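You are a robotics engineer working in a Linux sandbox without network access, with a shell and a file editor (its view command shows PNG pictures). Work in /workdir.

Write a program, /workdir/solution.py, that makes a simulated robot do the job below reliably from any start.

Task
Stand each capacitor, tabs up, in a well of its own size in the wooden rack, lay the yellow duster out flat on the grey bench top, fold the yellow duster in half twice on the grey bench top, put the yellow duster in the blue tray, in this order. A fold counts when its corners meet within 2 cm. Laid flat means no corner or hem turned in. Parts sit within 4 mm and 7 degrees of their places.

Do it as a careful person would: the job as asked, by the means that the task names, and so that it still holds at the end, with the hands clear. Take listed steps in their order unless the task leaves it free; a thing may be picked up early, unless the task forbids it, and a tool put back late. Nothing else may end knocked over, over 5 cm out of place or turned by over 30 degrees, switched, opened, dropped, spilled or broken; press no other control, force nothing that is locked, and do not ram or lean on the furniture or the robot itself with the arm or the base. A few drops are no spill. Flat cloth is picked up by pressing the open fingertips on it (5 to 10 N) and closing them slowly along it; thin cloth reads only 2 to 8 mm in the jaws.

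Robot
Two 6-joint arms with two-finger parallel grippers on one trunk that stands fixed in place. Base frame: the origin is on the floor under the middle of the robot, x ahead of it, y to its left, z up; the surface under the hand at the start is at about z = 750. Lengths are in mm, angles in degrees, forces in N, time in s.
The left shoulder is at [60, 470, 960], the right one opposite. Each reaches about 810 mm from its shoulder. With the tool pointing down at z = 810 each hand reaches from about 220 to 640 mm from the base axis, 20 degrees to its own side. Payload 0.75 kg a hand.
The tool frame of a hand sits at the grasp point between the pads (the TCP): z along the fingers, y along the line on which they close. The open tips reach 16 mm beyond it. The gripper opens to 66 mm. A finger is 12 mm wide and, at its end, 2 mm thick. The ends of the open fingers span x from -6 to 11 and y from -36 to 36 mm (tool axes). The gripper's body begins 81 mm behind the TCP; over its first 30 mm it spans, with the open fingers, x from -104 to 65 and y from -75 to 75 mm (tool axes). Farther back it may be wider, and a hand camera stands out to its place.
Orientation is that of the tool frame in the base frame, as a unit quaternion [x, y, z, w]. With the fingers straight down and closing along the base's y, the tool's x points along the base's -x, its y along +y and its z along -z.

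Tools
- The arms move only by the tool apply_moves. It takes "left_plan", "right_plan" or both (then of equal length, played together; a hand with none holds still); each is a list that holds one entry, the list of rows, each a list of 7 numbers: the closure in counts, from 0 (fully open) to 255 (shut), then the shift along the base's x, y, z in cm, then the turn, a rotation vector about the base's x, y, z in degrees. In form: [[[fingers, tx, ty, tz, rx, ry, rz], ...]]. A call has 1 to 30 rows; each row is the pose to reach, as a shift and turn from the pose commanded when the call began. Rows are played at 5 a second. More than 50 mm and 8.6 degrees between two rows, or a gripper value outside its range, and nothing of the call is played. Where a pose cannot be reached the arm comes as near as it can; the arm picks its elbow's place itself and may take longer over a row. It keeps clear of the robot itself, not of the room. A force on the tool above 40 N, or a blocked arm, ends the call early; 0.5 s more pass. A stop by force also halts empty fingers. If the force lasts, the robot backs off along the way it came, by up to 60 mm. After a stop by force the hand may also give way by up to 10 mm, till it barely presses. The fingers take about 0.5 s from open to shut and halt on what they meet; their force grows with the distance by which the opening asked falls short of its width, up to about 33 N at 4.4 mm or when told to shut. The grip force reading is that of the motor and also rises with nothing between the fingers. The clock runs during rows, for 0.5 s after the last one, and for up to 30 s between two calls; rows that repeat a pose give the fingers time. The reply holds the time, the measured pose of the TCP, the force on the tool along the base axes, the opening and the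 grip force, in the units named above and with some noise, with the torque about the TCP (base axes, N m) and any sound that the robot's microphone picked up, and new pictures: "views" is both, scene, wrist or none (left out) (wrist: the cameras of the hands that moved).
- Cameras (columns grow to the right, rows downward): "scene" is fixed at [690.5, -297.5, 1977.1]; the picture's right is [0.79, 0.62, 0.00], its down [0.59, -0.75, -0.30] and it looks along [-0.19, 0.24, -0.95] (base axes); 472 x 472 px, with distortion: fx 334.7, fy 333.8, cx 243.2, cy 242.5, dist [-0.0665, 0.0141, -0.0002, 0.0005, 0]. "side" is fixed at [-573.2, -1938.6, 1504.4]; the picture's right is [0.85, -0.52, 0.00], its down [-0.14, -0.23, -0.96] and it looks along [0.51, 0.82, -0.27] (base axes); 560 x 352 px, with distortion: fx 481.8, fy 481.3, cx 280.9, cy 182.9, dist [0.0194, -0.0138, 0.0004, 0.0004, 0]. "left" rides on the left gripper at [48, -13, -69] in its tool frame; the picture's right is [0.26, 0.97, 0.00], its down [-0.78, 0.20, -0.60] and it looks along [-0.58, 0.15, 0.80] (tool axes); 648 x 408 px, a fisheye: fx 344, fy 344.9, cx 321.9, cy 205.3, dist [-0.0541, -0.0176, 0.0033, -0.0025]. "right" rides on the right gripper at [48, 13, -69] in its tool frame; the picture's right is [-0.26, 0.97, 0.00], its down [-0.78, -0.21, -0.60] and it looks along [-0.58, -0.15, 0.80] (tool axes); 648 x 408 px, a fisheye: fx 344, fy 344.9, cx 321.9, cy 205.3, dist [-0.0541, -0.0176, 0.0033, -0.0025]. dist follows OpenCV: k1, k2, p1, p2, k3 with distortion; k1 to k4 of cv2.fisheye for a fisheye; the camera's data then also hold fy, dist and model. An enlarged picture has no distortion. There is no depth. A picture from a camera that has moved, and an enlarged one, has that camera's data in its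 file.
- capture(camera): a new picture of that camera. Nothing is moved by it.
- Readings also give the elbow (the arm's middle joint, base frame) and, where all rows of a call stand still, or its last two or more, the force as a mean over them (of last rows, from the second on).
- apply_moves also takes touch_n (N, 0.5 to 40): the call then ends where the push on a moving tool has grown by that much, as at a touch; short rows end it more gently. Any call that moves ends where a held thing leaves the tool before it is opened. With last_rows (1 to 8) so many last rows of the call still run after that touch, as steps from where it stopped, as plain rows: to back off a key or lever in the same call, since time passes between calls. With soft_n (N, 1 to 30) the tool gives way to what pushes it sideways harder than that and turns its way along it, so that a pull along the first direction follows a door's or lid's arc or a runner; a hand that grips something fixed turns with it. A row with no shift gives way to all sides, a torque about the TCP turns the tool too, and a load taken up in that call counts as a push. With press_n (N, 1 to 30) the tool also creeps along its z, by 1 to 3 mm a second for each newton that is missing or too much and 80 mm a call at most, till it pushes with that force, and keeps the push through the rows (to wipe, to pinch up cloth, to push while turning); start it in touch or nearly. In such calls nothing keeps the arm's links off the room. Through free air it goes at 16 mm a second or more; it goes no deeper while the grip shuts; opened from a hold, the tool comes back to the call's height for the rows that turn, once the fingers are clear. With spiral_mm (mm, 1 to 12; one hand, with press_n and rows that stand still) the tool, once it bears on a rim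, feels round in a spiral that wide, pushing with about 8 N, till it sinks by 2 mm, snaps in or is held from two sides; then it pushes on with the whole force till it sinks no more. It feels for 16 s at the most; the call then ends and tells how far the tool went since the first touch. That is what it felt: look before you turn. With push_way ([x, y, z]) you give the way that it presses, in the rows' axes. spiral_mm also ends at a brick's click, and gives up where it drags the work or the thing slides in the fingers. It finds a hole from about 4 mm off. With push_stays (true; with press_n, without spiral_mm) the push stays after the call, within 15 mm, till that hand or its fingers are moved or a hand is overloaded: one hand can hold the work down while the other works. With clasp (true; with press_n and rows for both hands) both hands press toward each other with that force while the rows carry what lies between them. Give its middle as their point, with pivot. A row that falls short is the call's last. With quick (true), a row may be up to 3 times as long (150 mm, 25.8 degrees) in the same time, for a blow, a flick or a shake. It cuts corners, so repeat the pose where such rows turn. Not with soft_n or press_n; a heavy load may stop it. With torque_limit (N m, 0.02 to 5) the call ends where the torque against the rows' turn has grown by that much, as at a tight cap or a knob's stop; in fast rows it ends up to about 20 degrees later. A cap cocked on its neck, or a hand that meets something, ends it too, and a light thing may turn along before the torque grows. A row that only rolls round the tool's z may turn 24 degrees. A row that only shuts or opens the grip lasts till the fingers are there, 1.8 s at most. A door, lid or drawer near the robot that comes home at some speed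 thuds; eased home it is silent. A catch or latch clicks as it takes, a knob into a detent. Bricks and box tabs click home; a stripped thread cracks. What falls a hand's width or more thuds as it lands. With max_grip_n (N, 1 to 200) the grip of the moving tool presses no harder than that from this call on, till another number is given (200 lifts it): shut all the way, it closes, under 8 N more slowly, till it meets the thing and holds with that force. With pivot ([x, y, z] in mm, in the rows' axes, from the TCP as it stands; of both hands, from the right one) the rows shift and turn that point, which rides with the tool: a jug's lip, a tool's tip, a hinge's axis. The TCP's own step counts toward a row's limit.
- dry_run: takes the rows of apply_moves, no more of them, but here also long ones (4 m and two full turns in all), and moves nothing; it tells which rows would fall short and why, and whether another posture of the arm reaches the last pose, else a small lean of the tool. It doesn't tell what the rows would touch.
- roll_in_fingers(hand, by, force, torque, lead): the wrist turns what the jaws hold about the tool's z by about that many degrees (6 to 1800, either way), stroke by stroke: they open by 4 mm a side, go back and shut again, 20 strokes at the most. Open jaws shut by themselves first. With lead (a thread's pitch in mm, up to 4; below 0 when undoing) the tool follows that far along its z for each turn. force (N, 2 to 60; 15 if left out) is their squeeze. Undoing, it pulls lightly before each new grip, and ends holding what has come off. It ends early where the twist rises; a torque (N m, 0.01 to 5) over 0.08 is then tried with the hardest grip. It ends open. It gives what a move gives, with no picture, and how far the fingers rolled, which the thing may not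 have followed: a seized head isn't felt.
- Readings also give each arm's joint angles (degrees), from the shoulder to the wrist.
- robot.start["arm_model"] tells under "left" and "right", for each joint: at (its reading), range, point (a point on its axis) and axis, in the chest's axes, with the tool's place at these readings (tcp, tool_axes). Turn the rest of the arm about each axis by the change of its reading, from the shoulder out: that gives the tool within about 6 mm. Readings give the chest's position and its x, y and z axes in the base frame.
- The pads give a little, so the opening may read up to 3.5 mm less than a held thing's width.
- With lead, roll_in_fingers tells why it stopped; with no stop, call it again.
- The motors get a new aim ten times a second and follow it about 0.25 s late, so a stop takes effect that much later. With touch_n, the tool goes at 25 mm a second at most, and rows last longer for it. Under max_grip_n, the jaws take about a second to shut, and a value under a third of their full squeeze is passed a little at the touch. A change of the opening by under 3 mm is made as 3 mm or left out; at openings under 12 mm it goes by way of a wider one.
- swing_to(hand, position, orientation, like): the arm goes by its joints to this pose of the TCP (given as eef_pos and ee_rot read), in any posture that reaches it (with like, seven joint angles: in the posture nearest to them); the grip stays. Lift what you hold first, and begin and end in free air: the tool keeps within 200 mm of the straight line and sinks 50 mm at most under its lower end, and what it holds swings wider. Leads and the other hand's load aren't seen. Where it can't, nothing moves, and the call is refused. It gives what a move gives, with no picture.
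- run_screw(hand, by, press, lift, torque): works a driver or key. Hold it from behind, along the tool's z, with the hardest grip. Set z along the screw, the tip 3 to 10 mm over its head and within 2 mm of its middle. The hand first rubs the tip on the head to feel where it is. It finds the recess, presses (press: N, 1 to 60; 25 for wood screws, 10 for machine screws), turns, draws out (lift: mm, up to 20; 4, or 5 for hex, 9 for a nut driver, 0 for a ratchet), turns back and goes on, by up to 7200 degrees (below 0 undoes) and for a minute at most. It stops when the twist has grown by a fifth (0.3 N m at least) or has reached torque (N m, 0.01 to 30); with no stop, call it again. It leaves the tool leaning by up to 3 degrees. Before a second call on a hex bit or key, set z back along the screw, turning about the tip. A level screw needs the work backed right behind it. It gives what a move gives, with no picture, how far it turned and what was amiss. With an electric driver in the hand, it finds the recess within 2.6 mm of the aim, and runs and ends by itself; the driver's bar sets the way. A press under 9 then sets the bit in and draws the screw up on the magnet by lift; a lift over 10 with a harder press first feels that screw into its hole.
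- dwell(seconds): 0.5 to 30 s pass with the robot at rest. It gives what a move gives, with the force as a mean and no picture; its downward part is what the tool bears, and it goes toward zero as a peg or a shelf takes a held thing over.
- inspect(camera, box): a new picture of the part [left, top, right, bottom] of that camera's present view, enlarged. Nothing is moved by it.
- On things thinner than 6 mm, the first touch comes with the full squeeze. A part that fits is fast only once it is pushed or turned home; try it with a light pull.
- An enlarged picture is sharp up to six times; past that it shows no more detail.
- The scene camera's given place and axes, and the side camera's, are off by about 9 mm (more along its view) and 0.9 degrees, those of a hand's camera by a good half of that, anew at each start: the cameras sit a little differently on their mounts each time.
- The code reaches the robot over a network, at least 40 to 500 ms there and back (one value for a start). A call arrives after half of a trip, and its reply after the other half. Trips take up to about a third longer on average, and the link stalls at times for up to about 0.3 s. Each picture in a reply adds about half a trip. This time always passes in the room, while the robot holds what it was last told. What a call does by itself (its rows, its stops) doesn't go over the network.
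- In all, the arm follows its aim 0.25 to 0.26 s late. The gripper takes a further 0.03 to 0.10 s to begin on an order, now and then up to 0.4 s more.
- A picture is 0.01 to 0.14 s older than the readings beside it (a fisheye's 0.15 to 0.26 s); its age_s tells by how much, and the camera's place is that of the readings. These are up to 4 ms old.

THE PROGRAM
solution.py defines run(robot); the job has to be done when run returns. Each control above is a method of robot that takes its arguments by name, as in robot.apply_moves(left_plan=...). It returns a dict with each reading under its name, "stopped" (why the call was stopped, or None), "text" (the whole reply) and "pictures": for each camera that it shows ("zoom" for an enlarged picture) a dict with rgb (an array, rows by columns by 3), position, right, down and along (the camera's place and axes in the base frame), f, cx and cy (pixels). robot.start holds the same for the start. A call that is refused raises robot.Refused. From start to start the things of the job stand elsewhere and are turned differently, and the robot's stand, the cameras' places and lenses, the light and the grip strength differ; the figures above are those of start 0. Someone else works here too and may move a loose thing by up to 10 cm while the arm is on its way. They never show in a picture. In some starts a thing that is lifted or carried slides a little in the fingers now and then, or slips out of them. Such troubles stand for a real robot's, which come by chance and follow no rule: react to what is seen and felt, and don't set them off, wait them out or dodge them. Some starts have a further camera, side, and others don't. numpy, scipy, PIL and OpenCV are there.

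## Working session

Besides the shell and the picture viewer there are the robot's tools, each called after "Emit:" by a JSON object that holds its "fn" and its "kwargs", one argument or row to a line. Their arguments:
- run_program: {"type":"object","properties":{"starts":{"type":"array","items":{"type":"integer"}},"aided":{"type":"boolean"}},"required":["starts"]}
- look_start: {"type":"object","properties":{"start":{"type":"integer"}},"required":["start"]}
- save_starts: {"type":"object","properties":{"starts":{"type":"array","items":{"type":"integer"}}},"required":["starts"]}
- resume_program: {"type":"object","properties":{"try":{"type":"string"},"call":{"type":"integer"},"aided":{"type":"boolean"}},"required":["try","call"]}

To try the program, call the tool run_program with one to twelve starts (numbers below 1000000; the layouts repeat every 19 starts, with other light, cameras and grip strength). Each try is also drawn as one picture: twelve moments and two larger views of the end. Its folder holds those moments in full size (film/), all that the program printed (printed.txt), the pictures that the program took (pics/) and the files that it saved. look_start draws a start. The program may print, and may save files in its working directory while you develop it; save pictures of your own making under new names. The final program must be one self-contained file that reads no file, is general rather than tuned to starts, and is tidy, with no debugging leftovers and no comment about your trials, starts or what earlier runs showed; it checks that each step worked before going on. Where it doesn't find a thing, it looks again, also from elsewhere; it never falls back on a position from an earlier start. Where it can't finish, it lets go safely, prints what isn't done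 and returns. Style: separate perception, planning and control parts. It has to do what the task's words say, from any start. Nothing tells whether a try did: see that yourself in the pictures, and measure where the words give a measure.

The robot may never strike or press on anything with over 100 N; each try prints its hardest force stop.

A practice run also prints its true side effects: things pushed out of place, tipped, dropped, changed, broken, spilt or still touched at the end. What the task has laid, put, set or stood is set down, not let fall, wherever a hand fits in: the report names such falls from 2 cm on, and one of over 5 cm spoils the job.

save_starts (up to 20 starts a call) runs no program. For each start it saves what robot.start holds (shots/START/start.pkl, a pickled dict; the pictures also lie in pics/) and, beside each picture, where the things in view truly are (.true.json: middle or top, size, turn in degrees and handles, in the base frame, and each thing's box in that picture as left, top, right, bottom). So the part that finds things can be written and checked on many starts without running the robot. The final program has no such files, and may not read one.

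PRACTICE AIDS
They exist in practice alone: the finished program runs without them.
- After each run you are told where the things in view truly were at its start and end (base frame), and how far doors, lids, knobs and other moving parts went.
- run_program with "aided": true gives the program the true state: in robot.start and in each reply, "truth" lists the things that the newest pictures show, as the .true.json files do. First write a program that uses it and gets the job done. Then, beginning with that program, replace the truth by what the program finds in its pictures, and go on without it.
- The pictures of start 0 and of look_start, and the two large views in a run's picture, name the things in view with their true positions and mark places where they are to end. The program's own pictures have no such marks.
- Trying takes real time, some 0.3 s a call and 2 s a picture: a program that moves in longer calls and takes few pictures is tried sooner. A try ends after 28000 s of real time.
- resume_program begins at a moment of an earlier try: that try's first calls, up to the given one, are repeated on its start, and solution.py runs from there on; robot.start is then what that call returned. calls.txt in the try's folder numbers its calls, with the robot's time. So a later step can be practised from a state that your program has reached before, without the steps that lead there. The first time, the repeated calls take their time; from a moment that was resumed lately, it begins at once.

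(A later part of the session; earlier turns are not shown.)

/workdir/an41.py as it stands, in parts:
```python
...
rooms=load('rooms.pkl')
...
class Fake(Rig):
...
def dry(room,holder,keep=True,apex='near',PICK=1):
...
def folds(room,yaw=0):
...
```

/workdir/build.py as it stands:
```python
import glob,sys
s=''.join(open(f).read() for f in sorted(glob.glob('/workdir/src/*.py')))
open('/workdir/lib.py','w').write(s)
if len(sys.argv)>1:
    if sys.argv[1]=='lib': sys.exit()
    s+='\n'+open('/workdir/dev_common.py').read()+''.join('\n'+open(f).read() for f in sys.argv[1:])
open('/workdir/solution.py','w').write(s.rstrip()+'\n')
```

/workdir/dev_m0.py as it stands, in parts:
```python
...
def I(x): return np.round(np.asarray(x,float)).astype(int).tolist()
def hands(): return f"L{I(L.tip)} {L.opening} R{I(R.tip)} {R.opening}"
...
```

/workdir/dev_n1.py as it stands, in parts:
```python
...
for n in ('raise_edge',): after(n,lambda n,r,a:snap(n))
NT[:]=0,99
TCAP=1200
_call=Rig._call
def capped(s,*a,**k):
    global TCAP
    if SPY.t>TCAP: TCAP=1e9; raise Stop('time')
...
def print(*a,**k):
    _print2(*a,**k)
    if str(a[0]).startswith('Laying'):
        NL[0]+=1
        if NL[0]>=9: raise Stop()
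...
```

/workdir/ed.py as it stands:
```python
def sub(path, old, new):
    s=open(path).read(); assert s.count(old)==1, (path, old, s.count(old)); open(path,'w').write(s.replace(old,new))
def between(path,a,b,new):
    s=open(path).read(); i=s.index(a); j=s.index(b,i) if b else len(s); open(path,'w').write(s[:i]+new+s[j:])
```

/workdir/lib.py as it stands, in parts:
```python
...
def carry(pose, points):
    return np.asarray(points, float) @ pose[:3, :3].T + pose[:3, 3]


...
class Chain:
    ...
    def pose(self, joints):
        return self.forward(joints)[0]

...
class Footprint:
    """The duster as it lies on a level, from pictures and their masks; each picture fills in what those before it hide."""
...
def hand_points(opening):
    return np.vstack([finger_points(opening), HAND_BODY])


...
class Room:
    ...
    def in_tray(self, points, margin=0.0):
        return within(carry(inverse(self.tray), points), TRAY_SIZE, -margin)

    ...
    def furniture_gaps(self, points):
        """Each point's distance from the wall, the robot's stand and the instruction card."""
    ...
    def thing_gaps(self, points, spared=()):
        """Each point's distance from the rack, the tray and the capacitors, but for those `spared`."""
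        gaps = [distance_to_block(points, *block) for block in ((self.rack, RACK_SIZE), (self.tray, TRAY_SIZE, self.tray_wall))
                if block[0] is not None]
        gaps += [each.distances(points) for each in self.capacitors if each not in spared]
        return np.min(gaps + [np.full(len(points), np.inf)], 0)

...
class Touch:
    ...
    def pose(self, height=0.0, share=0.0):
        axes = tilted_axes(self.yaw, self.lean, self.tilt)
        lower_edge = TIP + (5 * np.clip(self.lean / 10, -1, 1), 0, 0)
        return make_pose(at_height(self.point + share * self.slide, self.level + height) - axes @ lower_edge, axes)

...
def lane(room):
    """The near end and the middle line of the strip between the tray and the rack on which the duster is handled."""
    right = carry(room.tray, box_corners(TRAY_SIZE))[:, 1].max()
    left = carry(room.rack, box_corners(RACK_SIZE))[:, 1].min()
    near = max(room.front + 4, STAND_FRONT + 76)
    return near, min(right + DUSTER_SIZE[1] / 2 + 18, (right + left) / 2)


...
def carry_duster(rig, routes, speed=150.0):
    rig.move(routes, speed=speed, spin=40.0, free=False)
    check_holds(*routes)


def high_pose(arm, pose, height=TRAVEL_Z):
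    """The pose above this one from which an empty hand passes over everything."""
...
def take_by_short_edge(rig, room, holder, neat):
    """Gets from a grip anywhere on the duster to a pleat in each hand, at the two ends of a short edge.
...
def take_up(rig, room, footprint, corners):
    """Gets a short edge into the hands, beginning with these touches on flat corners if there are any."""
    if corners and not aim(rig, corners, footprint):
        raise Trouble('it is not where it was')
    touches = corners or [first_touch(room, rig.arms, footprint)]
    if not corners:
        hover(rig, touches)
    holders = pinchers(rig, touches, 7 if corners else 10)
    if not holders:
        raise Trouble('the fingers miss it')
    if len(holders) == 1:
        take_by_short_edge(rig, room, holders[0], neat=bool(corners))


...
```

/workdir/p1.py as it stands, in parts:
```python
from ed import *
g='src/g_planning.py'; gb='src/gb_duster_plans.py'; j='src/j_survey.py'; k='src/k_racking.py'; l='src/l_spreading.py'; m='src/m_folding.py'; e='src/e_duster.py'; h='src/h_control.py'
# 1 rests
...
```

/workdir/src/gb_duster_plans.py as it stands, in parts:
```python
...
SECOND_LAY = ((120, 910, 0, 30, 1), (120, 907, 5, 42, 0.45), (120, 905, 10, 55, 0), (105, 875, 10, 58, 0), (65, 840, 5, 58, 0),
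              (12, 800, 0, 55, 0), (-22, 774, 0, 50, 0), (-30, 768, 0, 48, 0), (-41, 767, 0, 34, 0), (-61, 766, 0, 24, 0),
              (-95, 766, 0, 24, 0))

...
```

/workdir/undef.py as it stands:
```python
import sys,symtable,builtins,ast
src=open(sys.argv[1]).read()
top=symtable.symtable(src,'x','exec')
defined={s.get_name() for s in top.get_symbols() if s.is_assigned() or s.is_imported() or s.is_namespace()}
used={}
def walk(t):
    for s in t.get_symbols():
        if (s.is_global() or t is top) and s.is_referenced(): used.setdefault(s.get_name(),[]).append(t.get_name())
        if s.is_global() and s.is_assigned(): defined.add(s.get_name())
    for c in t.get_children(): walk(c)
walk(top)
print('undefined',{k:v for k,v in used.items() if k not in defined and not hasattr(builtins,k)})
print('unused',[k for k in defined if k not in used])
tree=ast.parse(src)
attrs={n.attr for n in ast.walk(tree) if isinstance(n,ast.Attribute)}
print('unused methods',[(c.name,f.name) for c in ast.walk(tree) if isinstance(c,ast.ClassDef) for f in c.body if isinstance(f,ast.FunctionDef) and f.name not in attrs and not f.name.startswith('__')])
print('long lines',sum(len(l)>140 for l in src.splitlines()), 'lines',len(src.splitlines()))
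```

```bash
cd /workdir; (python3 an41.py f all > /tmp/f.txt 2>&1) & cd /workdir; cat > an104.py <<'E'
from an41 import *
room=rooms[1]; mv=Fake.move
def move(s,routes,**k):
    w=s.worst[0]; mv(s,routes,**k)
    if s.worst[0]<w and s.worst[0]<3:
        import traceback; print(s.worst,[f.name for f in traceback.extract_stack()[-5:-1]])
        for a in s.arms:
            p=carry(a.pose,hand_points(a.opening)); print('  ',a.side,a.tip,a.opening,room.furniture_gaps(p).min()-8,room.thing_gaps(p).min(),p[room.thing_gaps(p).argmin()],p[room.furniture_gaps(p).argmin()])
Fake.move=move
print(dry(room,L)); print(room.rack[:3,3],room.card[:3,3],lane(room))
E
python3 an104.py; python3 an41.py alt | cut -c1-200; wait; cat /tmp/f.txt | cut -c1-330
```

```text
   yaw 114 (-6, 'lay', 'left', array([ 629.,  156.,  775.])) ['dry', 'lay_away', 'open_pleats', 'lift_off']
   left [ 624.79  157.9   795.37] 44.0 87.49228429479597 -5.264440129149307 [ 550.87  220.99  828.68] [ 639.2   179.26  798.55]
   right [619.02 -96.77 793.19] 44.0 221.40261711189987 21.794197278413094 [ 525.07 -137.43  801.79] [622.46 -71.47 797.88]
(('r', array([ 445.,   92.]), 57, 32), (-6, 'lay', 'left', array([ 629.,  156.,  775.])), (43, 'lay'), (25, 'lay', 'left'), 106)
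[ 519.  316.  778.] [ 740.  341.  750.] (254.0, np.float64(30.0))
   yaw 114 13 left () ('r', array([ 445.,   92.]), 57, 32) (-2, 'lay', 'right', array([630., -96., 764.])) (42, 'lay') (25, 'lay', 'left') 105
   yaw 114 1 left () ('r', array([ 445.,   92.]), 57, 32) (-6, 'lay', 'left', array([ 629.,  156.,  775.])) (43, 'lay') (25, 'lay', 'left') 105
   yaw 114 11 left () ('r', array([ 445.,   92.]), 57, 32) (4, 'lay', 'right', array([642., -96., 764.])) (48, 'lay') (25, 'lay', 'left') 104
   yaw 114 15 left () ('r', array([ 445.,   92.]), 57, 32) (-2, 'lay', 'right', array([630., -96., 764.])) (39, 'lay') (25, 'lay', 'left') 105
   yaw -116 1 right () ('l', array([445., -56.]), -57, 23) (-6, 'lay', 'left', array([ 629.,  156.,  775.])) (43, 'lay') (25, 'lay', 'left') 105
   yaw 69 1 left (False, 'far', -1) ('l', array([445., -56.]), -57, 23) (25, 'diag', 'left', array([ 284.,  241.,  775.])) (57, 'apex') (31, 'diag', 'left') 77
   yaw 114 1 left (False,) ('r', array([ 445.,  122.]), 57, 44) (13, 'apex', 'right', array([ 447.,  125.,  758.])) (58, 'apex') (17, 'apex', 'right') 75
   yaw -67 1 right (True, 'near', -1) ('l', array([445., -56.]), -57, 23) (-6, 'lay', 'left', array([ 629.,  156.,  775.])) (43, 'lay') (25, 'lay', 'left') 106
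   yaw -116 11 right () ('l', array([445., -56.]), -57, 23) (4, 'lay', 'right', array([642., -96., 764.])) (48, 'lay') (25, 'lay', 'left') 104
   yaw 69 11 left (False, 'far', -1) ('l', array([445., -56.]), -57, 23) (25, 'diag', 'left', array([ 284.,  241.,  775.])) (57, 'apex') (31, 'diag', 'left') 77
   yaw 114 11 left (False,) ('r', array([ 445.,  122.]), 57, 44) (13, 'apex', 'right', array([ 447.,  125.,  758.])) (58, 'apex') (17, 'apex', 'right') 75
   yaw -67 11 right (True, 'near', -1) ('l', array([445., -56.]), -57, 23) (4, 'lay', 'right', array([642., -96., 764.])) (48, 'lay') (25, 'lay', 'left') 105
0 [('l', array([ 462.,  163.]), -90, 12), ('r', array([ 462., -103.]), 90, 12), (3, 'f1', 'left', array([ 447.,  158.,  811.])), ('l', array([ 463.,   34.]), 1, 9), ('r', array([ 296.,   30.]), 1, 22), (8, 'f2', 'right', array([302.,  -1., 768.])), (13, 'str', 'right', array([353., -94., 761.]))] (12, 'tray', 'right', array([ 45
1 [('l', array([ 462.,  163.]), -90, -21), ('r', array([ 462., -103.]), 90, 12), (5, 'f1', 'left', array([ 463.,  163.,  771.])), ('l', array([ 463.,   34.]), 1, 9), ('r', array([ 296.,   30.]), 1, 22), (8, 'f2', 'right', array([302.,  -1., 768.])), (13, 'str', 'right', array([353., -94., 761.]))] (12, 'tray', 'right', array([ 4
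2 [('l', array([ 462.,  163.]), -90, 12), ('r', array([ 462., -103.]), 90, 12), (15, 'f1', 'right', array([462., -98., 756.])), ('l', array([ 463.,   34.]), 1, 9), ('r', array([ 296.,   30.]), 1, 22), (-6, 'f2', 'right', array([302., -65., 766.])), (13, 'str', 'right', array([353., -94., 761.]))] (12, 'tray', 'right', array([ 40
3 [('l', array([ 462.,  163.]), -90, 12), ('r', array([ 462., -103.]), 90, 12), (15, 'f1', 'right', array([462., -98., 756.])), ('l', array([ 463.,   34.]), 1, 9), ('r', array([ 296.,   30.]), 1, 22), (8, 'f2', 'right', array([302.,  -1., 768.])), (13, 'str', 'right', array([353., -94., 761.]))] (12, 'tray', 'right', array([ 450
4 [('l', array([ 462.,  163.]), -90, 12), ('r', array([ 462., -103.]), 90, 12), (15, 'f1', 'right', array([462., -98., 756.])), ('l', array([ 463.,   34.]), 1, 9), ('r', array([ 296.,   30.]), 1, 22), (8, 'f2', 'right', array([302.,  -1., 768.])), (13, 'str', 'right', array([353., -94., 761.]))] (12, 'tray', 'right', array([ 450
5 [('l', array([ 462.,  158.]), -90, 12), ('r', array([ 462., -108.]), 90, 12), (10, 'f1', 'left', array([ 473.,  153.,  765.])), ('l', array([ 463.,   29.]), 1, 9), ('r', array([ 296.,   25.]), 1, 22), (7, 'f2', 'right', array([302.,  -2., 770.])), (9, 'str', 'right', array([353., -99., 761.]))] (12, 'tray', 'right', array([ 45
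6 [('l', array([ 462.,  163.]), -90, 12), ('r', array([ 462., -103.]), 90, 12), (15, 'f1', 'right', array([462., -98., 756.])), ('l', array([ 463.,   34.]), 1, 9), ('r', array([ 296.,   30.]), 1, 22), (8, 'f2', 'right', array([302.,  -1., 768.])), (13, 'str', 'right', array([353., -94., 761.]))] (12, 'tray', 'right', array([ 450
7 [('l', array([ 462.,  163.]), -90, 12), ('r', array([ 462., -103.]), 90, 12), (15, 'f1', 'right', array([462., -98., 756.])), ('l', array([ 463.,   34.]), 1, 9), ('r', array([ 296.,   30.]), 1, 22), (8, 'f2', 'right', array([302.,  -1., 768.])), (13, 'str', 'right', array([353., -94., 761.]))] (12, 'tray', 'right', array([ 450
8 [('l', array([ 462.,  163.]), -90, 12), ('r', array([ 462., -103.]), 90, 12), (5, 'f1', 'left', array([ 473.,  158.,  805.])), ('l', array([ 463.,   34.]), 1, 9), ('r', array([ 296.,   30.]), 1, 22), (-6, 'f2', 'right', array([302., -65., 766.])), (13, 'str', 'right', array([353., -94., 761.]))] (12, 'tray', 'right', array([ 4
9 [('l', array([ 462.,  163.]), -90, 12), ('r', array([ 462., -103.]), 90, 12), (15, 'f1', 'right', array([462., -98., 756.])), ('l', array([ 463.,   34.]), 1, 9), ('r', array([ 296.,   30.]), 1, 22), (8, 'f2', 'right', array([302.,  -1., 768.])), (13, 'str', 'right', array([353., -94., 761.]))] (12, 'tray', 'right', array([ 450
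10 [('l', array([ 462.,  163.]), -90, 12), ('r', array([ 462., -103.]), 90, 12), (15, 'f1', 'right', array([462., -98., 756.])), ('l', array([ 463.,   34.]), 1, 9), ('r', array([ 296.,   30.]), 1, 22), (-6, 'f2', 'right', array([302., -65., 766.])), (13, 'str', 'right', array([353., -94., 761.]))] (12, 'tray', 'right', array([ 4
11 [('l', array([ 462.,  163.]), -90, 12), ('r', array([ 462., -103.]), 90, 12), (15, 'f1', 'right', array([462., -98., 756.])), ('l', array([ 463.,   34.]), 1, 9), ('r', array([ 296.,   30.]), 1, 22), (-6, 'f2', 'right', array([302., -65., 766.])), (13, 'str', 'right', array([353., -94., 761.]))] (12, 'tray', 'right', array([ 4
12 [('l', array([ 462.,  163.]), -90, 12), ('r', array([ 462., -103.]), 90, 12), (5, 'f1', 'left', array([ 447.,  158.,  789.])), ('l', array([ 463.,   34.]), 1, 9), ('r', array([ 296.,   30.]), 1, 22), (8, 'f2', 'right', array([302.,  -1., 768.])), (13, 'str', 'right', array([353., -94., 761.]))] (12, 'tray', 'right', array([ 4
13 [('l', array([ 462.,  163.]), -90, 12), ('r', array([ 462., -103.]), 90, 12), (15, 'f1', 'right', array([462., -98., 756.])), ('l', array([ 463.,   34.]), 1, 9), ('r', array([ 296.,   30.]), 1, 22), (8, 'f2', 'right', array([302.,  -1., 768.])), (13, 'str', 'right', array([353., -94., 761.]))] (12, 'tray', 'right', array([ 45
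14 [('l', array([ 462.,  158.]), -90, 12), ('r', array([ 462., -108.]), 90, 12), (11, 'f1', 'right', array([ 462., -103.,  756.])), ('l', array([ 463.,   29.]), 1, 9), ('r', array([ 296.,   25.]), 1, 22), (7, 'f2', 'right', array([302.,  -1., 770.])), (10, 'str', 'right', array([353., -98., 761.]))] (12, 'tray', 'right', array([
15 [('l', array([ 462.,  163.]), -90, 12), ('r', array([ 462., -103.]), 90, 12), (15, 'f1', 'right', array([462., -98., 756.])), ('l', array([ 463.,   34.]), 1, 9), ('r', array([ 296.,   30.]), 1, 22), (8, 'f2', 'right', array([302.,  -1., 768.])), (13, 'str', 'right', array([353., -94., 761.]))] (12, 'tray', 'right', array([ 45
16 [('l', array([ 462.,  163.]), -90, 12), ('r', array([ 462., -103.]), 90, 12), (11, 'f1', 'left', array([ 473.,  158.,  765.])), ('l', array([ 463.,   34.]), 1, 9), ('r', array([ 296.,   30.]), 1, 22), (-6, 'f2', 'right', array([302., -65., 766.])), (13, 'str', 'right', array([353., -94., 761.]))] (12, 'tray', 'right', array([
17 [('l', array([ 462.,  163.]), -90, 12), ('r', array([ 462., -103.]), 90, 12), (7, 'f1', 'left', array([ 473.,  158.,  765.])), ('l', array([ 463.,   34.]), 1, 9), ('r', array([ 296.,   30.]), 1, 22), (-6, 'f2', 'right', array([302., -65., 766.])), (13, 'str', 'right', array([353., -94., 761.]))] (12, 'tray', 'right', array([ 
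18 [('l', array([ 462.,  163.]), -90, 12), ('r', array([ 462., -103.]), 90, 12), (15, 'f1', 'right', array([462., -98., 756.])), ('l', array([ 463.,   34.]), 1, 9), ('r', array([ 296.,   30.]), 1, 22), (-6, 'f2', 'right', array([302., -65., 766.])), (13, 'str', 'right', array([353., -94., 761.]))] (12, 'tray', 'right', array([ 4
```

```bash
cd /workdir; cat > an104.py <<'E'
from an41 import *
room=rooms[2]; mv=Fake.move
def move(s,routes,**k):
    w=s.worst[0]; mv(s,routes,**k)
    if s.tag=='f2':
        import traceback; print(s.worst,[f.name for f in traceback.extract_stack()[-4:-1]])
        for a in s.arms[1:]:
            p=carry(a.pose,hand_points(a.opening)); print('  ',a.side,a.tip,a.pose[:3,2],a.opening,room.furniture_gaps(p).min()-8,room.thing_gaps(p).min(),p[room.thing_gaps(p).argmin()],p[room.furniture_gaps(p).argmin()])
Fake.move=move
folds(room); print(room.tray[:3,3],lane(room))
E
python3 an104.py | tail -12
```

```text
   right [ 281.49   36.51  809.87] [ 0.38 -0.15 -0.91] 50.0 11.302929963596018 146.89756756361726 [ 275.68    8.34  812.15] [ 192.76   75.02  844.45]
(11, 'f2', 'right', array([ 301.,   30.,  757.])) ['folds', 'fold_rightward', 'grip_ridge']
   right [ 303.63   30.6   764.84] [ 0.38 -0.15 -0.91] 50.0 13.607538403680486 118.71245934968539 [252.94 -34.16 842.24] [ 197.86   75.95  840.51]
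(11, 'f2', 'right', array([ 301.,   30.,  757.])) ['folds', 'fold_rightward', 'carry_duster']
   right [ 303.62   30.6   778.35] [ 0.38 -0.15 -0.91] 3 18.85400969492253 126.31018008910628 [252.94 -34.16 855.74] [ 203.53   73.66  840.32]
(11, 'f2', 'right', array([ 301.,   30.,  757.])) ['folds', 'fold_rightward', 'carry_duster']
   right [ 302.04  150.    905.  ] [ 0.04  0.82 -0.57] 3 91.50560459345847 191.9993541267666 [ 277.67    3.15  913.34] [ 235.45   72.21  913.25]
(-6, 'f2', 'right', array([302., -65., 766.])) ['folds', 'fold_rightward', 'carry_duster']
   right [302.04 -65.01 766.  ] [ 0.3   0.59 -0.75] 3 17.988779548886377 -5.8582028098426235 [ 266.98 -172.05  774.14] [ 202.5  -116.15  840.68]
(-6, 'f2', 'right', array([302., -65., 766.])) ['fold_rightward', 'release', 'lift_off']
   right [295.43 -78.05 804.44] [ 0.3   0.59 -0.75] 30.0 22.84805810815594 32.591707750970954 [ 260.38 -185.08  812.59] [ 208.14 -161.29  838.56]
[ 400. -250.  780.] (254.0, np.float64(30.0))
```

```bash
cd /workdir; python3 - <<'E'
from ed import *
gb='src/gb_duster_plans.py'
sub(gb,"(-61, 766, 0, 24, 0),\n              (-95, 766, 0, 24, 0))","(-61, 766, 0, 22, 0),\n              (-95, 767, 0, 8, 0))")
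E
python3 build.py lib; python3 an104.py | tail -6
```

```text
   right [ 302.04  150.    905.  ] [ 0.04  0.82 -0.57] 3 91.50560459345847 191.9993541267666 [ 277.67    3.15  913.34] [ 235.45   72.21  913.25]
(4, 'f2', 'right', array([ 302.,    1.,  769.])) ['folds', 'fold_rightward', 'carry_duster']
   right [302.04 -65.   767.  ] [ 0.27  0.14 -0.95] 3 27.38753440848739 46.41487097617846 [ 260.2  -151.44  826.41] [211.73 -96.02 842.69]
(4, 'f2', 'right', array([ 302.,    1.,  769.])) ['fold_rightward', 'release', 'lift_off']
   right [296.04 -68.06 809.94] [ 0.27  0.14 -0.95] 30.0 35.12420919827901 55.37921234525589 [290.03 -85.9  805.62] [ 214.6  -111.74  854.81]
[ 400. -250.  780.] (254.0, np.float64(30.0))
```

```bash
cd /workdir; python3 - <<'E'
from ed import *
l='src/l_spreading.py'
sub(l,"""    if len(holders) == 1:
        take_by_short_edge(rig, room, holders[0], neat=bool(corners))
""","""    if room.in_tray(footprint.points).mean() > 0.5:
        carry_duster(rig, {arm: [high_pose(arm, arm.pose, 1150.0)] for arm in holders})
    if len(holders) == 1:
        take_by_short_edge(rig, room, holders[0], neat=bool(corners))
""")
sub('dev_n1.py',"F3={","F3={'pinchers':lambda r,a:[x.side for x in r],'release_beside_tray':lambda r,a:hands(),")
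sub('dev_n1.py',"TCAP=1200","TCAP=1500")
sub('dev_n1.py',"NT[:]=0,99","""NT[:]=0,99
_fo=Footprint.follows
def follows(s,*a):
    r=_fo(s,*a); print('    follows %.2f'%r,I(a[0][:2])); return r
Footprint.follows=follows""")
E
python3 build.py dev_m0.py dev_n1.py; python3 undef.py lib.py; python3 undef.py solution.py; python3 -c "import solution"
```

```text
undefined {}
unused ['run']
unused methods []
long lines 0 lines 3231
undefined {}
unused ['_U', 'begin', 'run', 'P']
unused methods [('_P', 'reducer_override')]
long lines 11 lines 3428
```

Emit:
{"fn": "run_program", "kwargs": {
  "starts": [38,22,24,25,26,28,33,21,42,49,55,53],
  "aided": true
}}

```text
start 38: the program ran to its end; ended at 1501 s after 696 calls; force stops 0; side effects: duster is still touched; picture: runs/122_start38/film.png
truly, at the start (base frame, mm): wooden capacitor rack middle [533.0, 343.0, 764.0], turned -85.0 degrees; blue capacitor middle [297.0, 382.0, 782.0], turned -116.0 degrees; blue capacitor middle [471.0, 536.0, 782.0], turned -70.0 degrees; white capacitor middle [423.0, 314.0, 785.0], turned -107.0 degrees; white capacitor middle [318.0, 495.0, 785.0], turned -59.0 degrees; silver capacitor middle [326.0, 596.0, 789.0], turned -101.0 degrees; silver capacitor middle [404.0, 402.0, 789.0], turned -102.0 degrees; black capacitor middle [403.0, 473.0, 793.0], turned -70.0 degrees; black capacitor middle [327.0, 294.0, 793.0], turned -62.0 degrees; yellow duster middle [431.0, 66.0, 768.0], its own corners [[517.0, 90.0, 751.0], [569.0, 37.0, 763.0], [298.0, 75.0, 752.0], [399.0, 164.0, 751.0]], 26% lying open; grey bench top top [600.0, 115.0, 750.0], turned 90.0 degrees; duster tray top [450.0, -250.0, 754.0], turned -90.0 degrees; blue tray middle [450.0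, -250.0, 765.0], turned -90.0 degrees
truly, at the end (base frame, mm): wooden capacitor rack middle [533.0, 343.0, 764.0], turned -85.0 degrees; blue capacitor middle [504.0, 429.0, 790.0], turned -107.0 degrees; blue capacitor middle [562.0, 433.0, 790.0], turned -70.0 degrees; white capacitor middle [567.0, 380.0, 793.0], turned -97.0 degrees; white capacitor middle [508.0, 375.0, 793.0], turned -69.0 degrees; silver capacitor middle [512.0, 317.0, 797.0], turned -8.0 degrees; silver capacitor middle [571.0, 322.0, 797.0], turned -102.0 degrees; black capacitor middle [576.0, 261.0, 801.0], turned -84.0 degrees; black capacitor middle [518.0, 256.0, 801.0], turned -52.0 degrees; yellow duster middle [382.0, 18.0, 769.0], its own corners [[294.0, -72.0, 840.0], [493.0, -70.0, 761.0], [278.0, 207.0, 782.0], [531.0, 76.0, 757.0]], 38% lying open; grey bench top top [600.0, 115.0, 750.0], turned 90.0 degrees; duster tray top [450.0, -250.0, 754.0], turned -90.0 degrees; blue tray middle [450.0, -250.0, 765.0], turned -90.0 degrees

start 22: the program ran to its end; ended at 1503 s after 696 calls; force stops 0; side effects: duster is still touched; picture: runs/122_start22/film.png
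truly, at the start (base frame, mm): wooden capacitor rack middle [545.0, 391.0, 764.0], turned -105.0 degrees; blue capacitor middle [333.0, 370.0, 782.0], turned -112.0 degrees; blue capacitor middle [497.0, 558.0, 782.0], turned -97.0 degrees; white capacitor middle [447.0, 213.0, 785.0], turned -65.0 degrees; white capacitor middle [314.0, 447.0, 785.0], turned -87.0 degrees; silver capacitor middle [320.0, 590.0, 789.0], turned -72.0 degrees; silver capacitor middle [399.0, 386.0, 789.0], turned -68.0 degrees; black capacitor middle [390.0, 472.0, 793.0], turned -88.0 degrees; black capacitor middle [294.0, 286.0, 793.0], turned -71.0 degrees; yellow duster middle [431.0, 66.0, 768.0], its own corners [[517.0, 90.0, 751.0], [569.0, 37.0, 763.0], [298.0, 75.0, 752.0], [399.0, 164.0, 751.0]], 26% lying open; grey bench top top [600.0, 115.0, 750.0], turned 90.0 degrees; duster tray top [450.0, -250.0, 754.0], turned -90.0 degrees; blue tray middle [450.0, -250.0, 765.0], turned -90.0 degrees
truly, at the end (base frame, mm): wooden capacitor rack middle [545.0, 391.0, 764.0], turned -105.0 degrees; blue capacitor middle [547.0, 482.0, 790.0], turned -102.0 degrees; blue capacitor middle [604.0, 466.0, 790.0], turned -97.0 degrees; white capacitor middle [590.0, 415.0, 793.0], turned -55.0 degrees; white capacitor middle [533.0, 430.0, 793.0], turned -87.0 degrees; silver capacitor middle [518.0, 374.0, 797.0], turned -31.0 degrees; silver capacitor middle [574.0, 358.0, 797.0], turned -68.0 degrees; black capacitor middle [557.0, 299.0, 801.0], turned -94.0 degrees; black capacitor middle [501.0, 314.0, 801.0], turned -60.0 degrees; yellow duster middle [394.0, 40.0, 752.0], its own corners [[293.0, -108.0, 751.0], [302.0, 186.0, 751.0], [318.0, 197.0, 751.0], [294.0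, -96.0, 752.0]], 52% lying open; grey bench top top [600.0, 115.0, 750.0], turned 90.0 degrees; duster tray top [450.0, -250.0, 754.0], turned -90.0 degrees; blue tray middle [450.0, -250.0, 765.0], turned -90.0 degrees; leaflet middle [789.0, 305.0, 883.0], turned -100.0 degrees

start 24: the program ran to its end; ended at 856 s after 468 calls; force stops 0; side effects: none; picture: runs/122_start24/film.png
truly, at the start (base frame, mm): wooden capacitor rack middle [629.0, 302.0, 764.0], turned -88.0 degrees; blue capacitor middle [437.0, 419.0, 782.0], turned -81.0 degrees; blue capacitor middle [412.0, 486.0, 782.0], turned -77.0 degrees; white capacitor middle [489.0, 225.0, 785.0], turned -108.0 degrees; white capacitor middle [381.0, 334.0, 785.0], turned -97.0 degrees; silver capacitor middle [339.0, 582.0, 789.0], turned -127.0 degrees; silver capacitor middle [289.0, 256.0, 789.0], turned -98.0 degrees; black capacitor middle [508.0, 540.0, 793.0], turned -67.0 degrees; black capacitor middle [303.0, 321.0, 793.0], turned -87.0 degrees; yellow duster middle [431.0, 66.0, 768.0], its own corners [[517.0, 90.0, 751.0], [569.0, 37.0, 763.0], [298.0, 75.0, 752.0], [399.0, 164.0, 751.0]], 26% lying open; grey bench top top [600.0, 115.0, 750.0], turned 90.0 degrees; duster tray top [450.0, -250.0, 754.0], turned -90.0 degrees; blue tray middle [450.0, -250.0, 765.0], turned -90.0 degrees
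truly, at the end (base frame, mm): wooden capacitor rack middle [631.0, 301.0, 764.0], turned -88.0 degrees; blue capacitor middle [665.0, 390.0, 790.0], turned -79.0 degrees; blue capacitor middle [606.0, 388.0, 790.0], turned -77.0 degrees; white capacitor middle [666.0, 337.0, 793.0], turned -109.0 degrees; white capacitor middle [608.0, 334.0, 793.0], turned -97.0 degrees; silver capacitor middle [611.0, 276.0, 797.0], turned -165.0 degrees; silver capacitor middle [668.0, 279.0, 797.0], turned -117.0 degrees; black capacitor middle [671.0, 217.0, 801.0], turned -117.0 degrees; black capacitor middle [613.0, 214.0, 801.0], turned -125.0 degrees; yellow duster middle [442.0, -246.0, 758.0], its own corners [[343.0, -184.0, 755.0], [345.0, -182.0, 761.0], [348.0, -177.0, 760.0], [347.0, -175.0, 757.0]], 27% lying open; grey bench top top [600.0, 115.0, 750.0], turned 90.0 degrees; duster tray top [450.0, -250.0, 754.0], turned -90.0 degrees; blue tray middle [450.0, -250.0, 765.0], turned -90.0 degrees; wire brush middle [380.0, -750.0, 770.0], turned 160.0 degrees; steel motor plate middle [120.0, -750.0, 753.0], turned 90.0 degrees

start 25: the program ran to its end; ended at 1504 s after 868 calls; force stops 0; side effects: duster is still touched; picture: runs/122_start25/film.png
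truly, at the start (base frame, mm): wooden capacitor rack middle [562.0, 388.0, 764.0], turned -101.0 degrees; blue capacitor middle [438.0, 437.0, 782.0], turned -95.0 degrees; blue capacitor middle [460.0, 569.0, 782.0], turned -116.0 degrees; white capacitor middle [363.0, 331.0, 785.0], turned -93.0 degrees; white capacitor middle [312.0, 474.0, 785.0], turned -76.0 degrees; silver capacitor middle [298.0, 559.0, 789.0], turned -96.0 degrees; silver capacitor middle [374.0, 389.0, 789.0], turned -106.0 degrees; black capacitor middle [385.0, 476.0, 793.0], turned -88.0 degrees; black capacitor middle [350.0, 267.0, 793.0], turned -90.0 degrees; yellow duster middle [431.0, 66.0, 768.0], its own corners [[517.0, 90.0, 751.0], [569.0, 37.0, 763.0], [298.0, 75.0, 752.0], [399.0, 164.0, 751.0]], 26% lying open; grey bench top top [600.0, 115.0, 750.0], turned 90.0 degrees; duster tray top [450.0, -250.0, 754.0], turned -90.0 degrees; blue tray middle [450.0, -250.0, 765.0], turned -90.0 degrees
truly, at the end (base frame, mm): wooden capacitor rack middle [563.0, 388.0, 764.0], turned -101.0 degrees; blue capacitor middle [615.0, 467.0, 790.0], turned -95.0 degrees; blue capacitor middle [559.0, 479.0, 790.0], turned -76.0 degrees; white capacitor middle [606.0, 414.0, 793.0], turned -93.0 degrees; white capacitor middle [549.0, 425.0, 793.0], turned -75.0 degrees; silver capacitor middle [537.0, 368.0, 797.0], turned -76.0 degrees; silver capacitor middle [594.0, 357.0, 797.0], turned -106.0 degrees; black capacitor middle [582.0, 297.0, 801.0], turned -99.0 degrees; black capacitor middle [525.0, 308.0, 801.0], turned -80.0 degrees; yellow duster middle [377.0, 29.0, 754.0], its own corners [[282.0, 154.0, 765.0], [283.0, -94.0, 759.0], [311.0, -99.0, 751.0], [280.0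, 156.0, 751.0]], 47% lying open; grey bench top top [600.0, 115.0, 750.0], turned 90.0 degrees; duster tray top [450.0, -250.0, 754.0], turned -90.0 degrees; blue tray middle [450.0, -250.0, 765.0], turned -90.0 degrees

start 26: the program ran to its end; ended at 1504 s after 653 calls; force stops 0; side effects: duster is still touched; picture: runs/122_start26/film.png
truly, at the start (base frame, mm): wooden capacitor rack middle [582.0, 376.0, 764.0], turned -111.0 degrees; blue capacitor middle [305.0, 401.0, 782.0], turned -99.0 degrees; blue capacitor middle [294.0, 497.0, 782.0], turned -117.0 degrees; white capacitor middle [402.0, 238.0, 785.0], turned -58.0 degrees; white capacitor middle [445.0, 419.0, 785.0], turned -103.0 degrees; silver capacitor middle [353.0, 526.0, 789.0], turned -109.0 degrees; silver capacitor middle [323.0, 346.0, 789.0], turned -93.0 degrees; black capacitor middle [516.0, 554.0, 793.0], turned -112.0 degrees; black capacitor middle [335.0, 221.0, 793.0], turned -116.0 degrees; yellow duster middle [431.0, 66.0, 768.0], its own corners [[517.0, 90.0, 751.0], [569.0, 37.0, 763.0], [298.0, 75.0, 752.0], [399.0, 164.0, 751.0]], 26% lying open; grey bench top top [600.0, 115.0, 750.0], turned 90.0 degrees; duster tray top [450.0, -250.0, 754.0], turned -90.0 degrees; blue tray middle [450.0, -250.0, 765.0], turned -90.0 degrees
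truly, at the end (base frame, mm): wooden capacitor rack middle [581.0, 377.0, 764.0], turned -112.0 degrees; blue capacitor middle [647.0, 445.0, 790.0], turned -98.0 degrees; blue capacitor middle [594.0, 466.0, 790.0], turned -127.0 degrees; white capacitor middle [574.0, 417.0, 793.0], turned -39.0 degrees; white capacitor middle [628.0, 395.0, 793.0], turned -104.0 degrees; silver capacitor middle [552.0, 363.0, 797.0], turned -129.0 degrees; silver capacitor middle [605.0, 341.0, 797.0], turned -103.0 degrees; black capacitor middle [582.0, 284.0, 801.0], turned -132.0 degrees; black capacitor middle [529.0, 305.0, 801.0], turned -106.0 degrees; yellow duster middle [381.0, -85.0, 1194.0], its own corners [[455.0, -56.0, 1143.0], [392.0, -95.0, 1361.0], [389.0, -130.0, 1095.0], [324.0, -82.0, 979.0]], 14% lying open; grey bench top top [600.0, 115.0, 750.0], turned 90.0 degrees; duster tray top [450.0, -250.0, 754.0], turned -90.0 degrees; blue tray middle [450.0, -250.0, 765.0], turned -90.0 degrees; leaflet middle [808.0, 301.0, 883.0], turned -90.0 degrees

start 28: the program ran to its end; ended at 1502 s after 774 calls; force stops 0; side effects: duster is still touched; picture: runs/122_start28/film.png
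truly, at the start (base frame, mm): wooden capacitor rack middle [607.0, 343.0, 764.0], turned -65.0 degrees; blue capacitor middle [380.0, 505.0, 782.0], turned -91.0 degrees; blue capacitor middle [510.0, 602.0, 782.0], turned -123.0 degrees; white capacitor middle [409.0, 277.0, 785.0], turned -59.0 degrees; white capacitor middle [295.0, 475.0, 785.0], turned -70.0 degrees; silver capacitor middle [388.0, 450.0, 789.0], turned -78.0 degrees; silver capacitor middle [344.0, 348.0, 789.0], turned -87.0 degrees; black capacitor middle [474.0, 540.0, 793.0], turned -70.0 degrees; black capacitor middle [325.0, 280.0, 793.0], turned -55.0 degrees; yellow duster middle [431.0, 66.0, 768.0], its own corners [[517.0, 90.0, 751.0], [569.0, 37.0, 763.0], [298.0, 75.0, 752.0], [399.0, 164.0, 751.0]], 26% lying open; grey bench top top [600.0, 115.0, 750.0], turned 90.0 degrees; duster tray top [450.0, -250.0, 754.0], turned -90.0 degrees; blue tray middle [450.0, -250.0, 765.0], turned -90.0 degrees
truly, at the end (base frame, mm): wooden capacitor rack middle [607.0, 343.0, 764.0], turned -65.0 degrees; blue capacitor middle [603.0, 438.0, 790.0], turned -81.0 degrees; blue capacitor middle [550.0, 413.0, 790.0], turned -23.0 degrees; white capacitor middle [626.0, 389.0, 793.0], turned -48.0 degrees; white capacitor middle [572.0, 365.0, 793.0], turned -90.0 degrees; silver capacitor middle [650.0, 337.0, 797.0], turned -89.0 degrees; silver capacitor middle [597.0, 312.0, 797.0], turned -86.0 degrees; black capacitor middle [677.0, 280.0, 801.0], turned -70.0 degrees; black capacitor middle [625.0, 256.0, 801.0], turned -45.0 degrees; yellow duster middle [392.0, 41.0, 1148.0], its own corners [[371.0, -12.0, 1169.0], [418.0, 34.0, 1371.0], [412.0, 80.0, 1002.0], [399.0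, 39.0, 918.0]], 14% lying open; grey bench top top [600.0, 115.0, 750.0], turned 90.0 degrees; duster tray top [450.0, -250.0, 754.0], turned -90.0 degrees; blue tray middle [450.0, -250.0, 765.0], turned -90.0 degrees

start 33: the program ran to its end; ended at 690 s after 433 calls; force stops 0; side effects: none; picture: runs/122_start33/film.png
truly, at the start (base frame, mm): wooden capacitor rack middle [555.0, 318.0, 764.0], turned -60.0 degrees; blue capacitor middle [284.0, 340.0, 782.0], turned -83.0 degrees; blue capacitor middle [305.0, 489.0, 782.0], turned -124.0 degrees; white capacitor middle [368.0, 262.0, 785.0], turned -70.0 degrees; white capacitor middle [396.0, 375.0, 785.0], turned -67.0 degrees; silver capacitor middle [344.0, 559.0, 789.0], turned -71.0 degrees; silver capacitor middle [401.0, 452.0, 789.0], turned -89.0 degrees; black capacitor middle [489.0, 552.0, 793.0], turned -105.0 degrees; black capacitor middle [304.0, 200.0, 793.0], turned -127.0 degrees; yellow duster middle [431.0, 66.0, 768.0], its own corners [[517.0, 90.0, 751.0], [569.0, 37.0, 763.0], [298.0, 75.0, 752.0], [399.0, 164.0, 751.0]], 26% lying open; grey bench top top [600.0, 115.0, 750.0], turned 90.0 degrees; duster tray top [450.0, -250.0, 754.0], turned -90.0 degrees; blue tray middle [450.0, -250.0, 765.0], turned -90.0 degrees
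truly, at the end (base frame, mm): wooden capacitor rack middle [555.0, 318.0, 764.0], turned -61.0 degrees; blue capacitor middle [544.0, 412.0, 790.0], turned -83.0 degrees; blue capacitor middle [493.0, 384.0, 790.0], turned -134.0 degrees; white capacitor middle [519.0, 337.0, 793.0], turned -59.0 degrees; white capacitor middle [570.0, 365.0, 793.0], turned -67.0 degrees; silver capacitor middle [548.0, 287.0, 797.0], turned -82.0 degrees; silver capacitor middle [599.0, 314.0, 797.0], turned -99.0 degrees; black capacitor middle [628.0, 261.0, 801.0], turned -125.0 degrees; black capacitor middle [579.0, 233.0, 801.0], turned -118.0 degrees; yellow duster middle [441.0, -251.0, 758.0], its own corners [[341.0, -190.0, 755.0], [347.0, -185.0, 760.0], [345.0, -184.0, 758.0], [345.0, -185.0, 756.0]], 27% lying open; grey bench top top [600.0, 115.0, 750.0], turned 90.0 degrees; duster tray top [450.0, -250.0, 754.0], turned -90.0 degrees; blue tray middle [450.0, -250.0, 765.0], turned -90.0 degrees; wire brush middle [380.0, -750.0, 770.0], turned 160.0 degrees; steel motor plate middle [120.0, -750.0, 753.0], turned 90.0 degrees

start 21: the program ran to its end; ended at 1507 s after 680 calls; force stops 0; side effects: duster is still touched; picture: runs/122_start21/film.png
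truly, at the start (base frame, mm): wooden capacitor rack middle [529.0, 415.0, 764.0], turned -71.0 degrees; blue capacitor middle [303.0, 346.0, 782.0], turned -97.0 degrees; blue capacitor middle [398.0, 595.0, 782.0], turned -109.0 degrees; white capacitor middle [394.0, 196.0, 785.0], turned -81.0 degrees; white capacitor middle [272.0, 499.0, 785.0], turned -80.0 degrees; silver capacitor middle [282.0, 592.0, 789.0], turned -65.0 degrees; silver capacitor middle [291.0, 295.0, 789.0], turned -98.0 degrees; black capacitor middle [383.0, 474.0, 793.0], turned -109.0 degrees; black capacitor middle [378.0, 267.0, 793.0], turned -96.0 degrees; yellow duster middle [381.0, 66.0, 768.0], its own corners [[467.0, 90.0, 751.0], [519.0, 37.0, 763.0], [248.0, 75.0, 752.0], [349.0, 164.0, 751.0]], 26% lying open; grey bench top top [550.0, 115.0, 750.0], turned 90.0 degrees; duster tray top [400.0, -250.0, 754.0], turned -90.0 degrees; blue tray middle [400.0, -250.0, 765.0], turned -90.0 degrees
truly, at the end (base frame, mm): wooden capacitor rack middle [530.0, 416.0, 764.0], turned -71.0 degrees; blue capacitor middle [537.0, 511.0, 790.0], turned -149.0 degrees; blue capacitor middle [481.0, 492.0, 790.0], turned -19.0 degrees; white capacitor middle [555.0, 459.0, 793.0], turned -61.0 degrees; white capacitor middle [499.0, 441.0, 793.0], turned -79.0 degrees; silver capacitor middle [517.0, 386.0, 797.0], turned 35.0 degrees; silver capacitor middle [573.0, 404.0, 797.0], turned -108.0 degrees; black capacitor middle [592.0, 345.0, 801.0], turned -118.0 degrees; black capacitor middle [537.0, 327.0, 801.0], turned -85.0 degrees; yellow duster middle [188.0, 34.0, 966.0], its own corners [[216.0, -91.0, 778.0], [246.0, 169.0, 788.0], [209.0, 129.0, 1144.0], [225.0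, -73.0, 1143.0]], 13% lying open; grey bench top top [550.0, 115.0, 750.0], turned 90.0 degrees; duster tray top [400.0, -251.0, 754.0], turned -90.0 degrees

start 42: the program ran to its end; ended at 783 s after 410 calls; force stops 0; side effects: none; picture: runs/122_start42/film.png
truly, at the start (base frame, mm): wooden capacitor rack middle [592.0, 443.0, 764.0], turned -109.0 degrees; blue capacitor middle [464.0, 357.0, 782.0], turned -85.0 degrees; blue capacitor middle [425.0, 556.0, 782.0], turned -105.0 degrees; white capacitor middle [538.0, 246.0, 785.0], turned -58.0 degrees; white capacitor middle [292.0, 479.0, 785.0], turned -106.0 degrees; silver capacitor middle [343.0, 559.0, 789.0], turned -96.0 degrees; silver capacitor middle [393.0, 395.0, 789.0], turned -127.0 degrees; black capacitor middle [408.0, 467.0, 793.0], turned -75.0 degrees; black capacitor middle [298.0, 262.0, 793.0], turned -104.0 degrees; yellow duster middle [431.0, 66.0, 768.0], its own corners [[517.0, 90.0, 751.0], [569.0, 37.0, 763.0], [298.0, 75.0, 752.0], [399.0, 164.0, 751.0]], 26% lying open; grey bench top top [600.0, 115.0, 750.0], turned 90.0 degrees; duster tray top [450.0, -250.0, 754.0], turned -90.0 degrees; blue tray middle [450.0, -250.0, 765.0], turned -90.0 degrees
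truly, at the end (base frame, mm): wooden capacitor rack middle [592.0, 443.0, 764.0], turned -109.0 degrees; blue capacitor middle [655.0, 514.0, 790.0], turned -74.0 degrees; blue capacitor middle [601.0, 534.0, 790.0], turned -105.0 degrees; white capacitor middle [638.0, 463.0, 793.0], turned -48.0 degrees; white capacitor middle [584.0, 482.0, 793.0], turned -116.0 degrees; silver capacitor middle [564.0, 427.0, 797.0], turned -97.0 degrees; silver capacitor middle [618.0, 408.0, 797.0], turned -137.0 degrees; black capacitor middle [598.0, 350.0, 801.0], turned -85.0 degrees; black capacitor middle [544.0, 369.0, 801.0], turned -95.0 degrees; yellow duster middle [444.0, -248.0, 758.0], its own corners [[349.0, -180.0, 755.0], [353.0, -175.0, 759.0], [354.0, -174.0, 757.0], [350.0, -175.0, 756.0]], 26% lying open; grey bench top top [600.0, 115.0, 750.0], turned 90.0 degrees; duster tray top [450.0, -250.0, 754.0], turned -90.0 degrees; blue tray middle [450.0, -250.0, 765.0], turned -90.0 degrees; wire brush middle [380.0, -750.0, 770.0], turned 160.0 degrees; steel motor plate middle [120.0, -750.0, 753.0], turned 90.0 degrees

start 49: the program ran to its end; ended at 760 s after 384 calls; force stops 0; side effects: none; picture: runs/122_start49/film.png
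truly, at the start (base frame, mm): wooden capacitor rack middle [512.0, 438.0, 764.0], turned -109.0 degrees; blue capacitor middle [361.0, 271.0, 782.0], turned -94.0 degrees; blue capacitor middle [267.0, 436.0, 782.0], turned -102.0 degrees; white capacitor middle [403.0, 197.0, 785.0], turned -95.0 degrees; white capacitor middle [352.0, 365.0, 785.0], turned -89.0 degrees; silver capacitor middle [278.0, 544.0, 789.0], turned -77.0 degrees; silver capacitor middle [298.0, 347.0, 789.0], turned -95.0 degrees; black capacitor middle [371.0, 455.0, 793.0], turned -102.0 degrees; black capacitor middle [315.0, 209.0, 793.0], turned -92.0 degrees; yellow duster middle [381.0, 66.0, 768.0], its own corners [[467.0, 90.0, 751.0], [519.0, 37.0, 763.0], [248.0, 75.0, 752.0], [349.0, 164.0, 751.0]], 26% lying open; grey bench top top [550.0, 115.0, 750.0], turned 90.0 degrees; duster tray top [400.0, -250.0, 754.0], turned -90.0 degrees; blue tray middle [400.0, -250.0, 765.0], turned -90.0 degrees
truly, at the end (base frame, mm): wooden capacitor rack middle [512.0, 438.0, 764.0], turned -109.0 degrees; blue capacitor middle [574.0, 510.0, 790.0], turned -84.0 degrees; blue capacitor middle [519.0, 529.0, 790.0], turned -103.0 degrees; white capacitor middle [502.0, 478.0, 793.0], turned -85.0 degrees; white capacitor middle [557.0, 459.0, 793.0], turned -79.0 degrees; silver capacitor middle [484.0, 423.0, 797.0], turned -87.0 degrees; silver capacitor middle [539.0, 403.0, 797.0], turned -104.0 degrees; black capacitor middle [518.0, 346.0, 801.0], turned -112.0 degrees; black capacitor middle [463.0, 364.0, 801.0], turned -83.0 degrees; yellow duster middle [391.0, -251.0, 758.0], its own corners [[298.0, -181.0, 761.0], [298.0, -181.0, 759.0], [294.0, -184.0, 755.0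], [299.0, -183.0, 762.0]], 26% lying open; grey bench top top [550.0, 115.0, 750.0], turned 90.0 degrees; duster tray top [400.0, -250.0, 754.0], turned -90.0 degrees; blue tray middle [400.0, -250.0, 765.0], turned -90.0 degrees; wire brush middle [330.0, -750.0, 770.0], turned 160.0 degrees

start 55: the program ran to its end; ended at 1503 s after 855 calls; force stops 0; side effects: duster is still touched; picture: runs/122_start55/film.png
truly, at the start (base frame, mm): wooden capacitor rack middle [556.0, 330.0, 764.0], turned -70.0 degrees; blue capacitor middle [293.0, 407.0, 782.0], turned -58.0 degrees; blue capacitor middle [470.0, 566.0, 782.0], turned -95.0 degrees; white capacitor middle [385.0, 200.0, 785.0], turned -102.0 degrees; white capacitor middle [395.0, 424.0, 785.0], turned -127.0 degrees; silver capacitor middle [303.0, 542.0, 789.0], turned -97.0 degrees; silver capacitor middle [414.0, 344.0, 789.0], turned -85.0 degrees; black capacitor middle [414.0, 518.0, 793.0], turned -60.0 degrees; black capacitor middle [321.0, 260.0, 793.0], turned -62.0 degrees; yellow duster middle [381.0, 66.0, 768.0], its own corners [[467.0, 90.0, 751.0], [519.0, 37.0, 763.0], [248.0, 75.0, 752.0], [349.0, 164.0, 751.0]], 26% lying open; grey bench top top [550.0, 115.0, 750.0], turned 90.0 degrees; duster tray top [400.0, -250.0, 754.0], turned -90.0 degrees; blue tray middle [400.0, -250.0, 765.0], turned -90.0 degrees; leaflet middle [778.0, 401.0, 883.0], turned -90.0 degrees
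truly, at the end (base frame, mm): wooden capacitor rack middle [555.0, 330.0, 764.0], turned -70.0 degrees; blue capacitor middle [505.0, 405.0, 790.0], turned -38.0 degrees; blue capacitor middle [559.0, 424.0, 790.0], turned -55.0 degrees; white capacitor middle [523.0, 354.0, 793.0], turned -91.0 degrees; white capacitor middle [578.0, 374.0, 793.0], turned -117.0 degrees; silver capacitor middle [542.0, 300.0, 797.0], turned -87.0 degrees; silver capacitor middle [597.0, 319.0, 797.0], turned -85.0 degrees; black capacitor middle [619.0, 261.0, 801.0], turned -80.0 degrees; black capacitor middle [564.0, 241.0, 801.0], turned -52.0 degrees; yellow duster middle [360.0, 46.0, 768.0], its own corners [[451.0, 82.0, 754.0], [272.0, 214.0, 751.0], [506.0, 24.0, 814.0], [338.0, -75.0, 765.0]], 34% lying open; grey bench top top [550.0, 115.0, 750.0], turned 90.0 degrees; duster tray top [400.0, -250.0, 754.0], turned -90.0 degrees; blue tray middle [400.0, -250.0, 765.0], turned -90.0 degrees; wire brush middle [330.0, -750.0, 770.0], turned 160.0 degrees

start 53: the program ran to its end; ended at 958 s after 463 calls; force stops 0; side effects: none; picture: runs/122_start53/film.png
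truly, at the start (base frame, mm): wooden capacitor rack middle [529.0, 408.0, 764.0], turned -92.0 degrees; blue capacitor middle [318.0, 341.0, 782.0], turned -113.0 degrees; blue capacitor middle [538.0, 603.0, 782.0], turned -85.0 degrees; white capacitor middle [414.0, 258.0, 785.0], turned -59.0 degrees; white capacitor middle [310.0, 454.0, 785.0], turned -103.0 degrees; silver capacitor middle [391.0, 600.0, 789.0], turned -82.0 degrees; silver capacitor middle [387.0, 397.0, 789.0], turned -82.0 degrees; black capacitor middle [381.0, 467.0, 793.0], turned -100.0 degrees; black capacitor middle [354.0, 288.0, 793.0], turned -90.0 degrees; yellow duster middle [431.0, 66.0, 768.0], its own corners [[517.0, 90.0, 751.0], [569.0, 37.0, 763.0], [298.0, 75.0, 752.0], [399.0, 164.0, 751.0]], 26% lying open; grey bench top top [600.0, 115.0, 750.0], turned 90.0 degrees; duster tray top [450.0, -250.0, 754.0], turned -90.0 degrees; blue tray middle [450.0, -250.0, 765.0], turned -90.0 degrees; leaflet middle [731.0, 383.0, 883.0], turned -86.0 degrees
truly, at the end (base frame, mm): wooden capacitor rack middle [531.0, 407.0, 764.0], turned -92.0 degrees; blue capacitor middle [512.0, 496.0, 790.0], turned -103.0 degrees; blue capacitor middle [570.0, 494.0, 790.0], turned 144.0 degrees; white capacitor middle [569.0, 441.0, 793.0], turned -39.0 degrees; white capacitor middle [510.0, 442.0, 793.0], turned -103.0 degrees; silver capacitor middle [509.0, 385.0, 797.0], turned 8.0 degrees; silver capacitor middle [567.0, 382.0, 797.0], turned -72.0 degrees; black capacitor middle [565.0, 320.0, 801.0], turned -110.0 degrees; black capacitor middle [507.0, 322.0, 801.0], turned -80.0 degrees; yellow duster middle [449.0, -251.0, 758.0], its own corners [[350.0, -186.0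, 762.0], [358.0, -182.0, 755.0], [354.0, -179.0, 757.0], [358.0, -179.0, 758.0]], 26% lying open; grey bench top top [600.0, 115.0, 750.0], turned 90.0 degrees; duster tray top [450.0, -250.0, 754.0], turned -90.0 degrees; blue tray middle [450.0, -250.0, 765.0], turned -90.0 degrees; wire brush middle [380.0, -750.0, 770.0], turned 160.0 degrees; steel motor plate middle [120.0, -750.0, 753.0], turned 90.0 degrees
```

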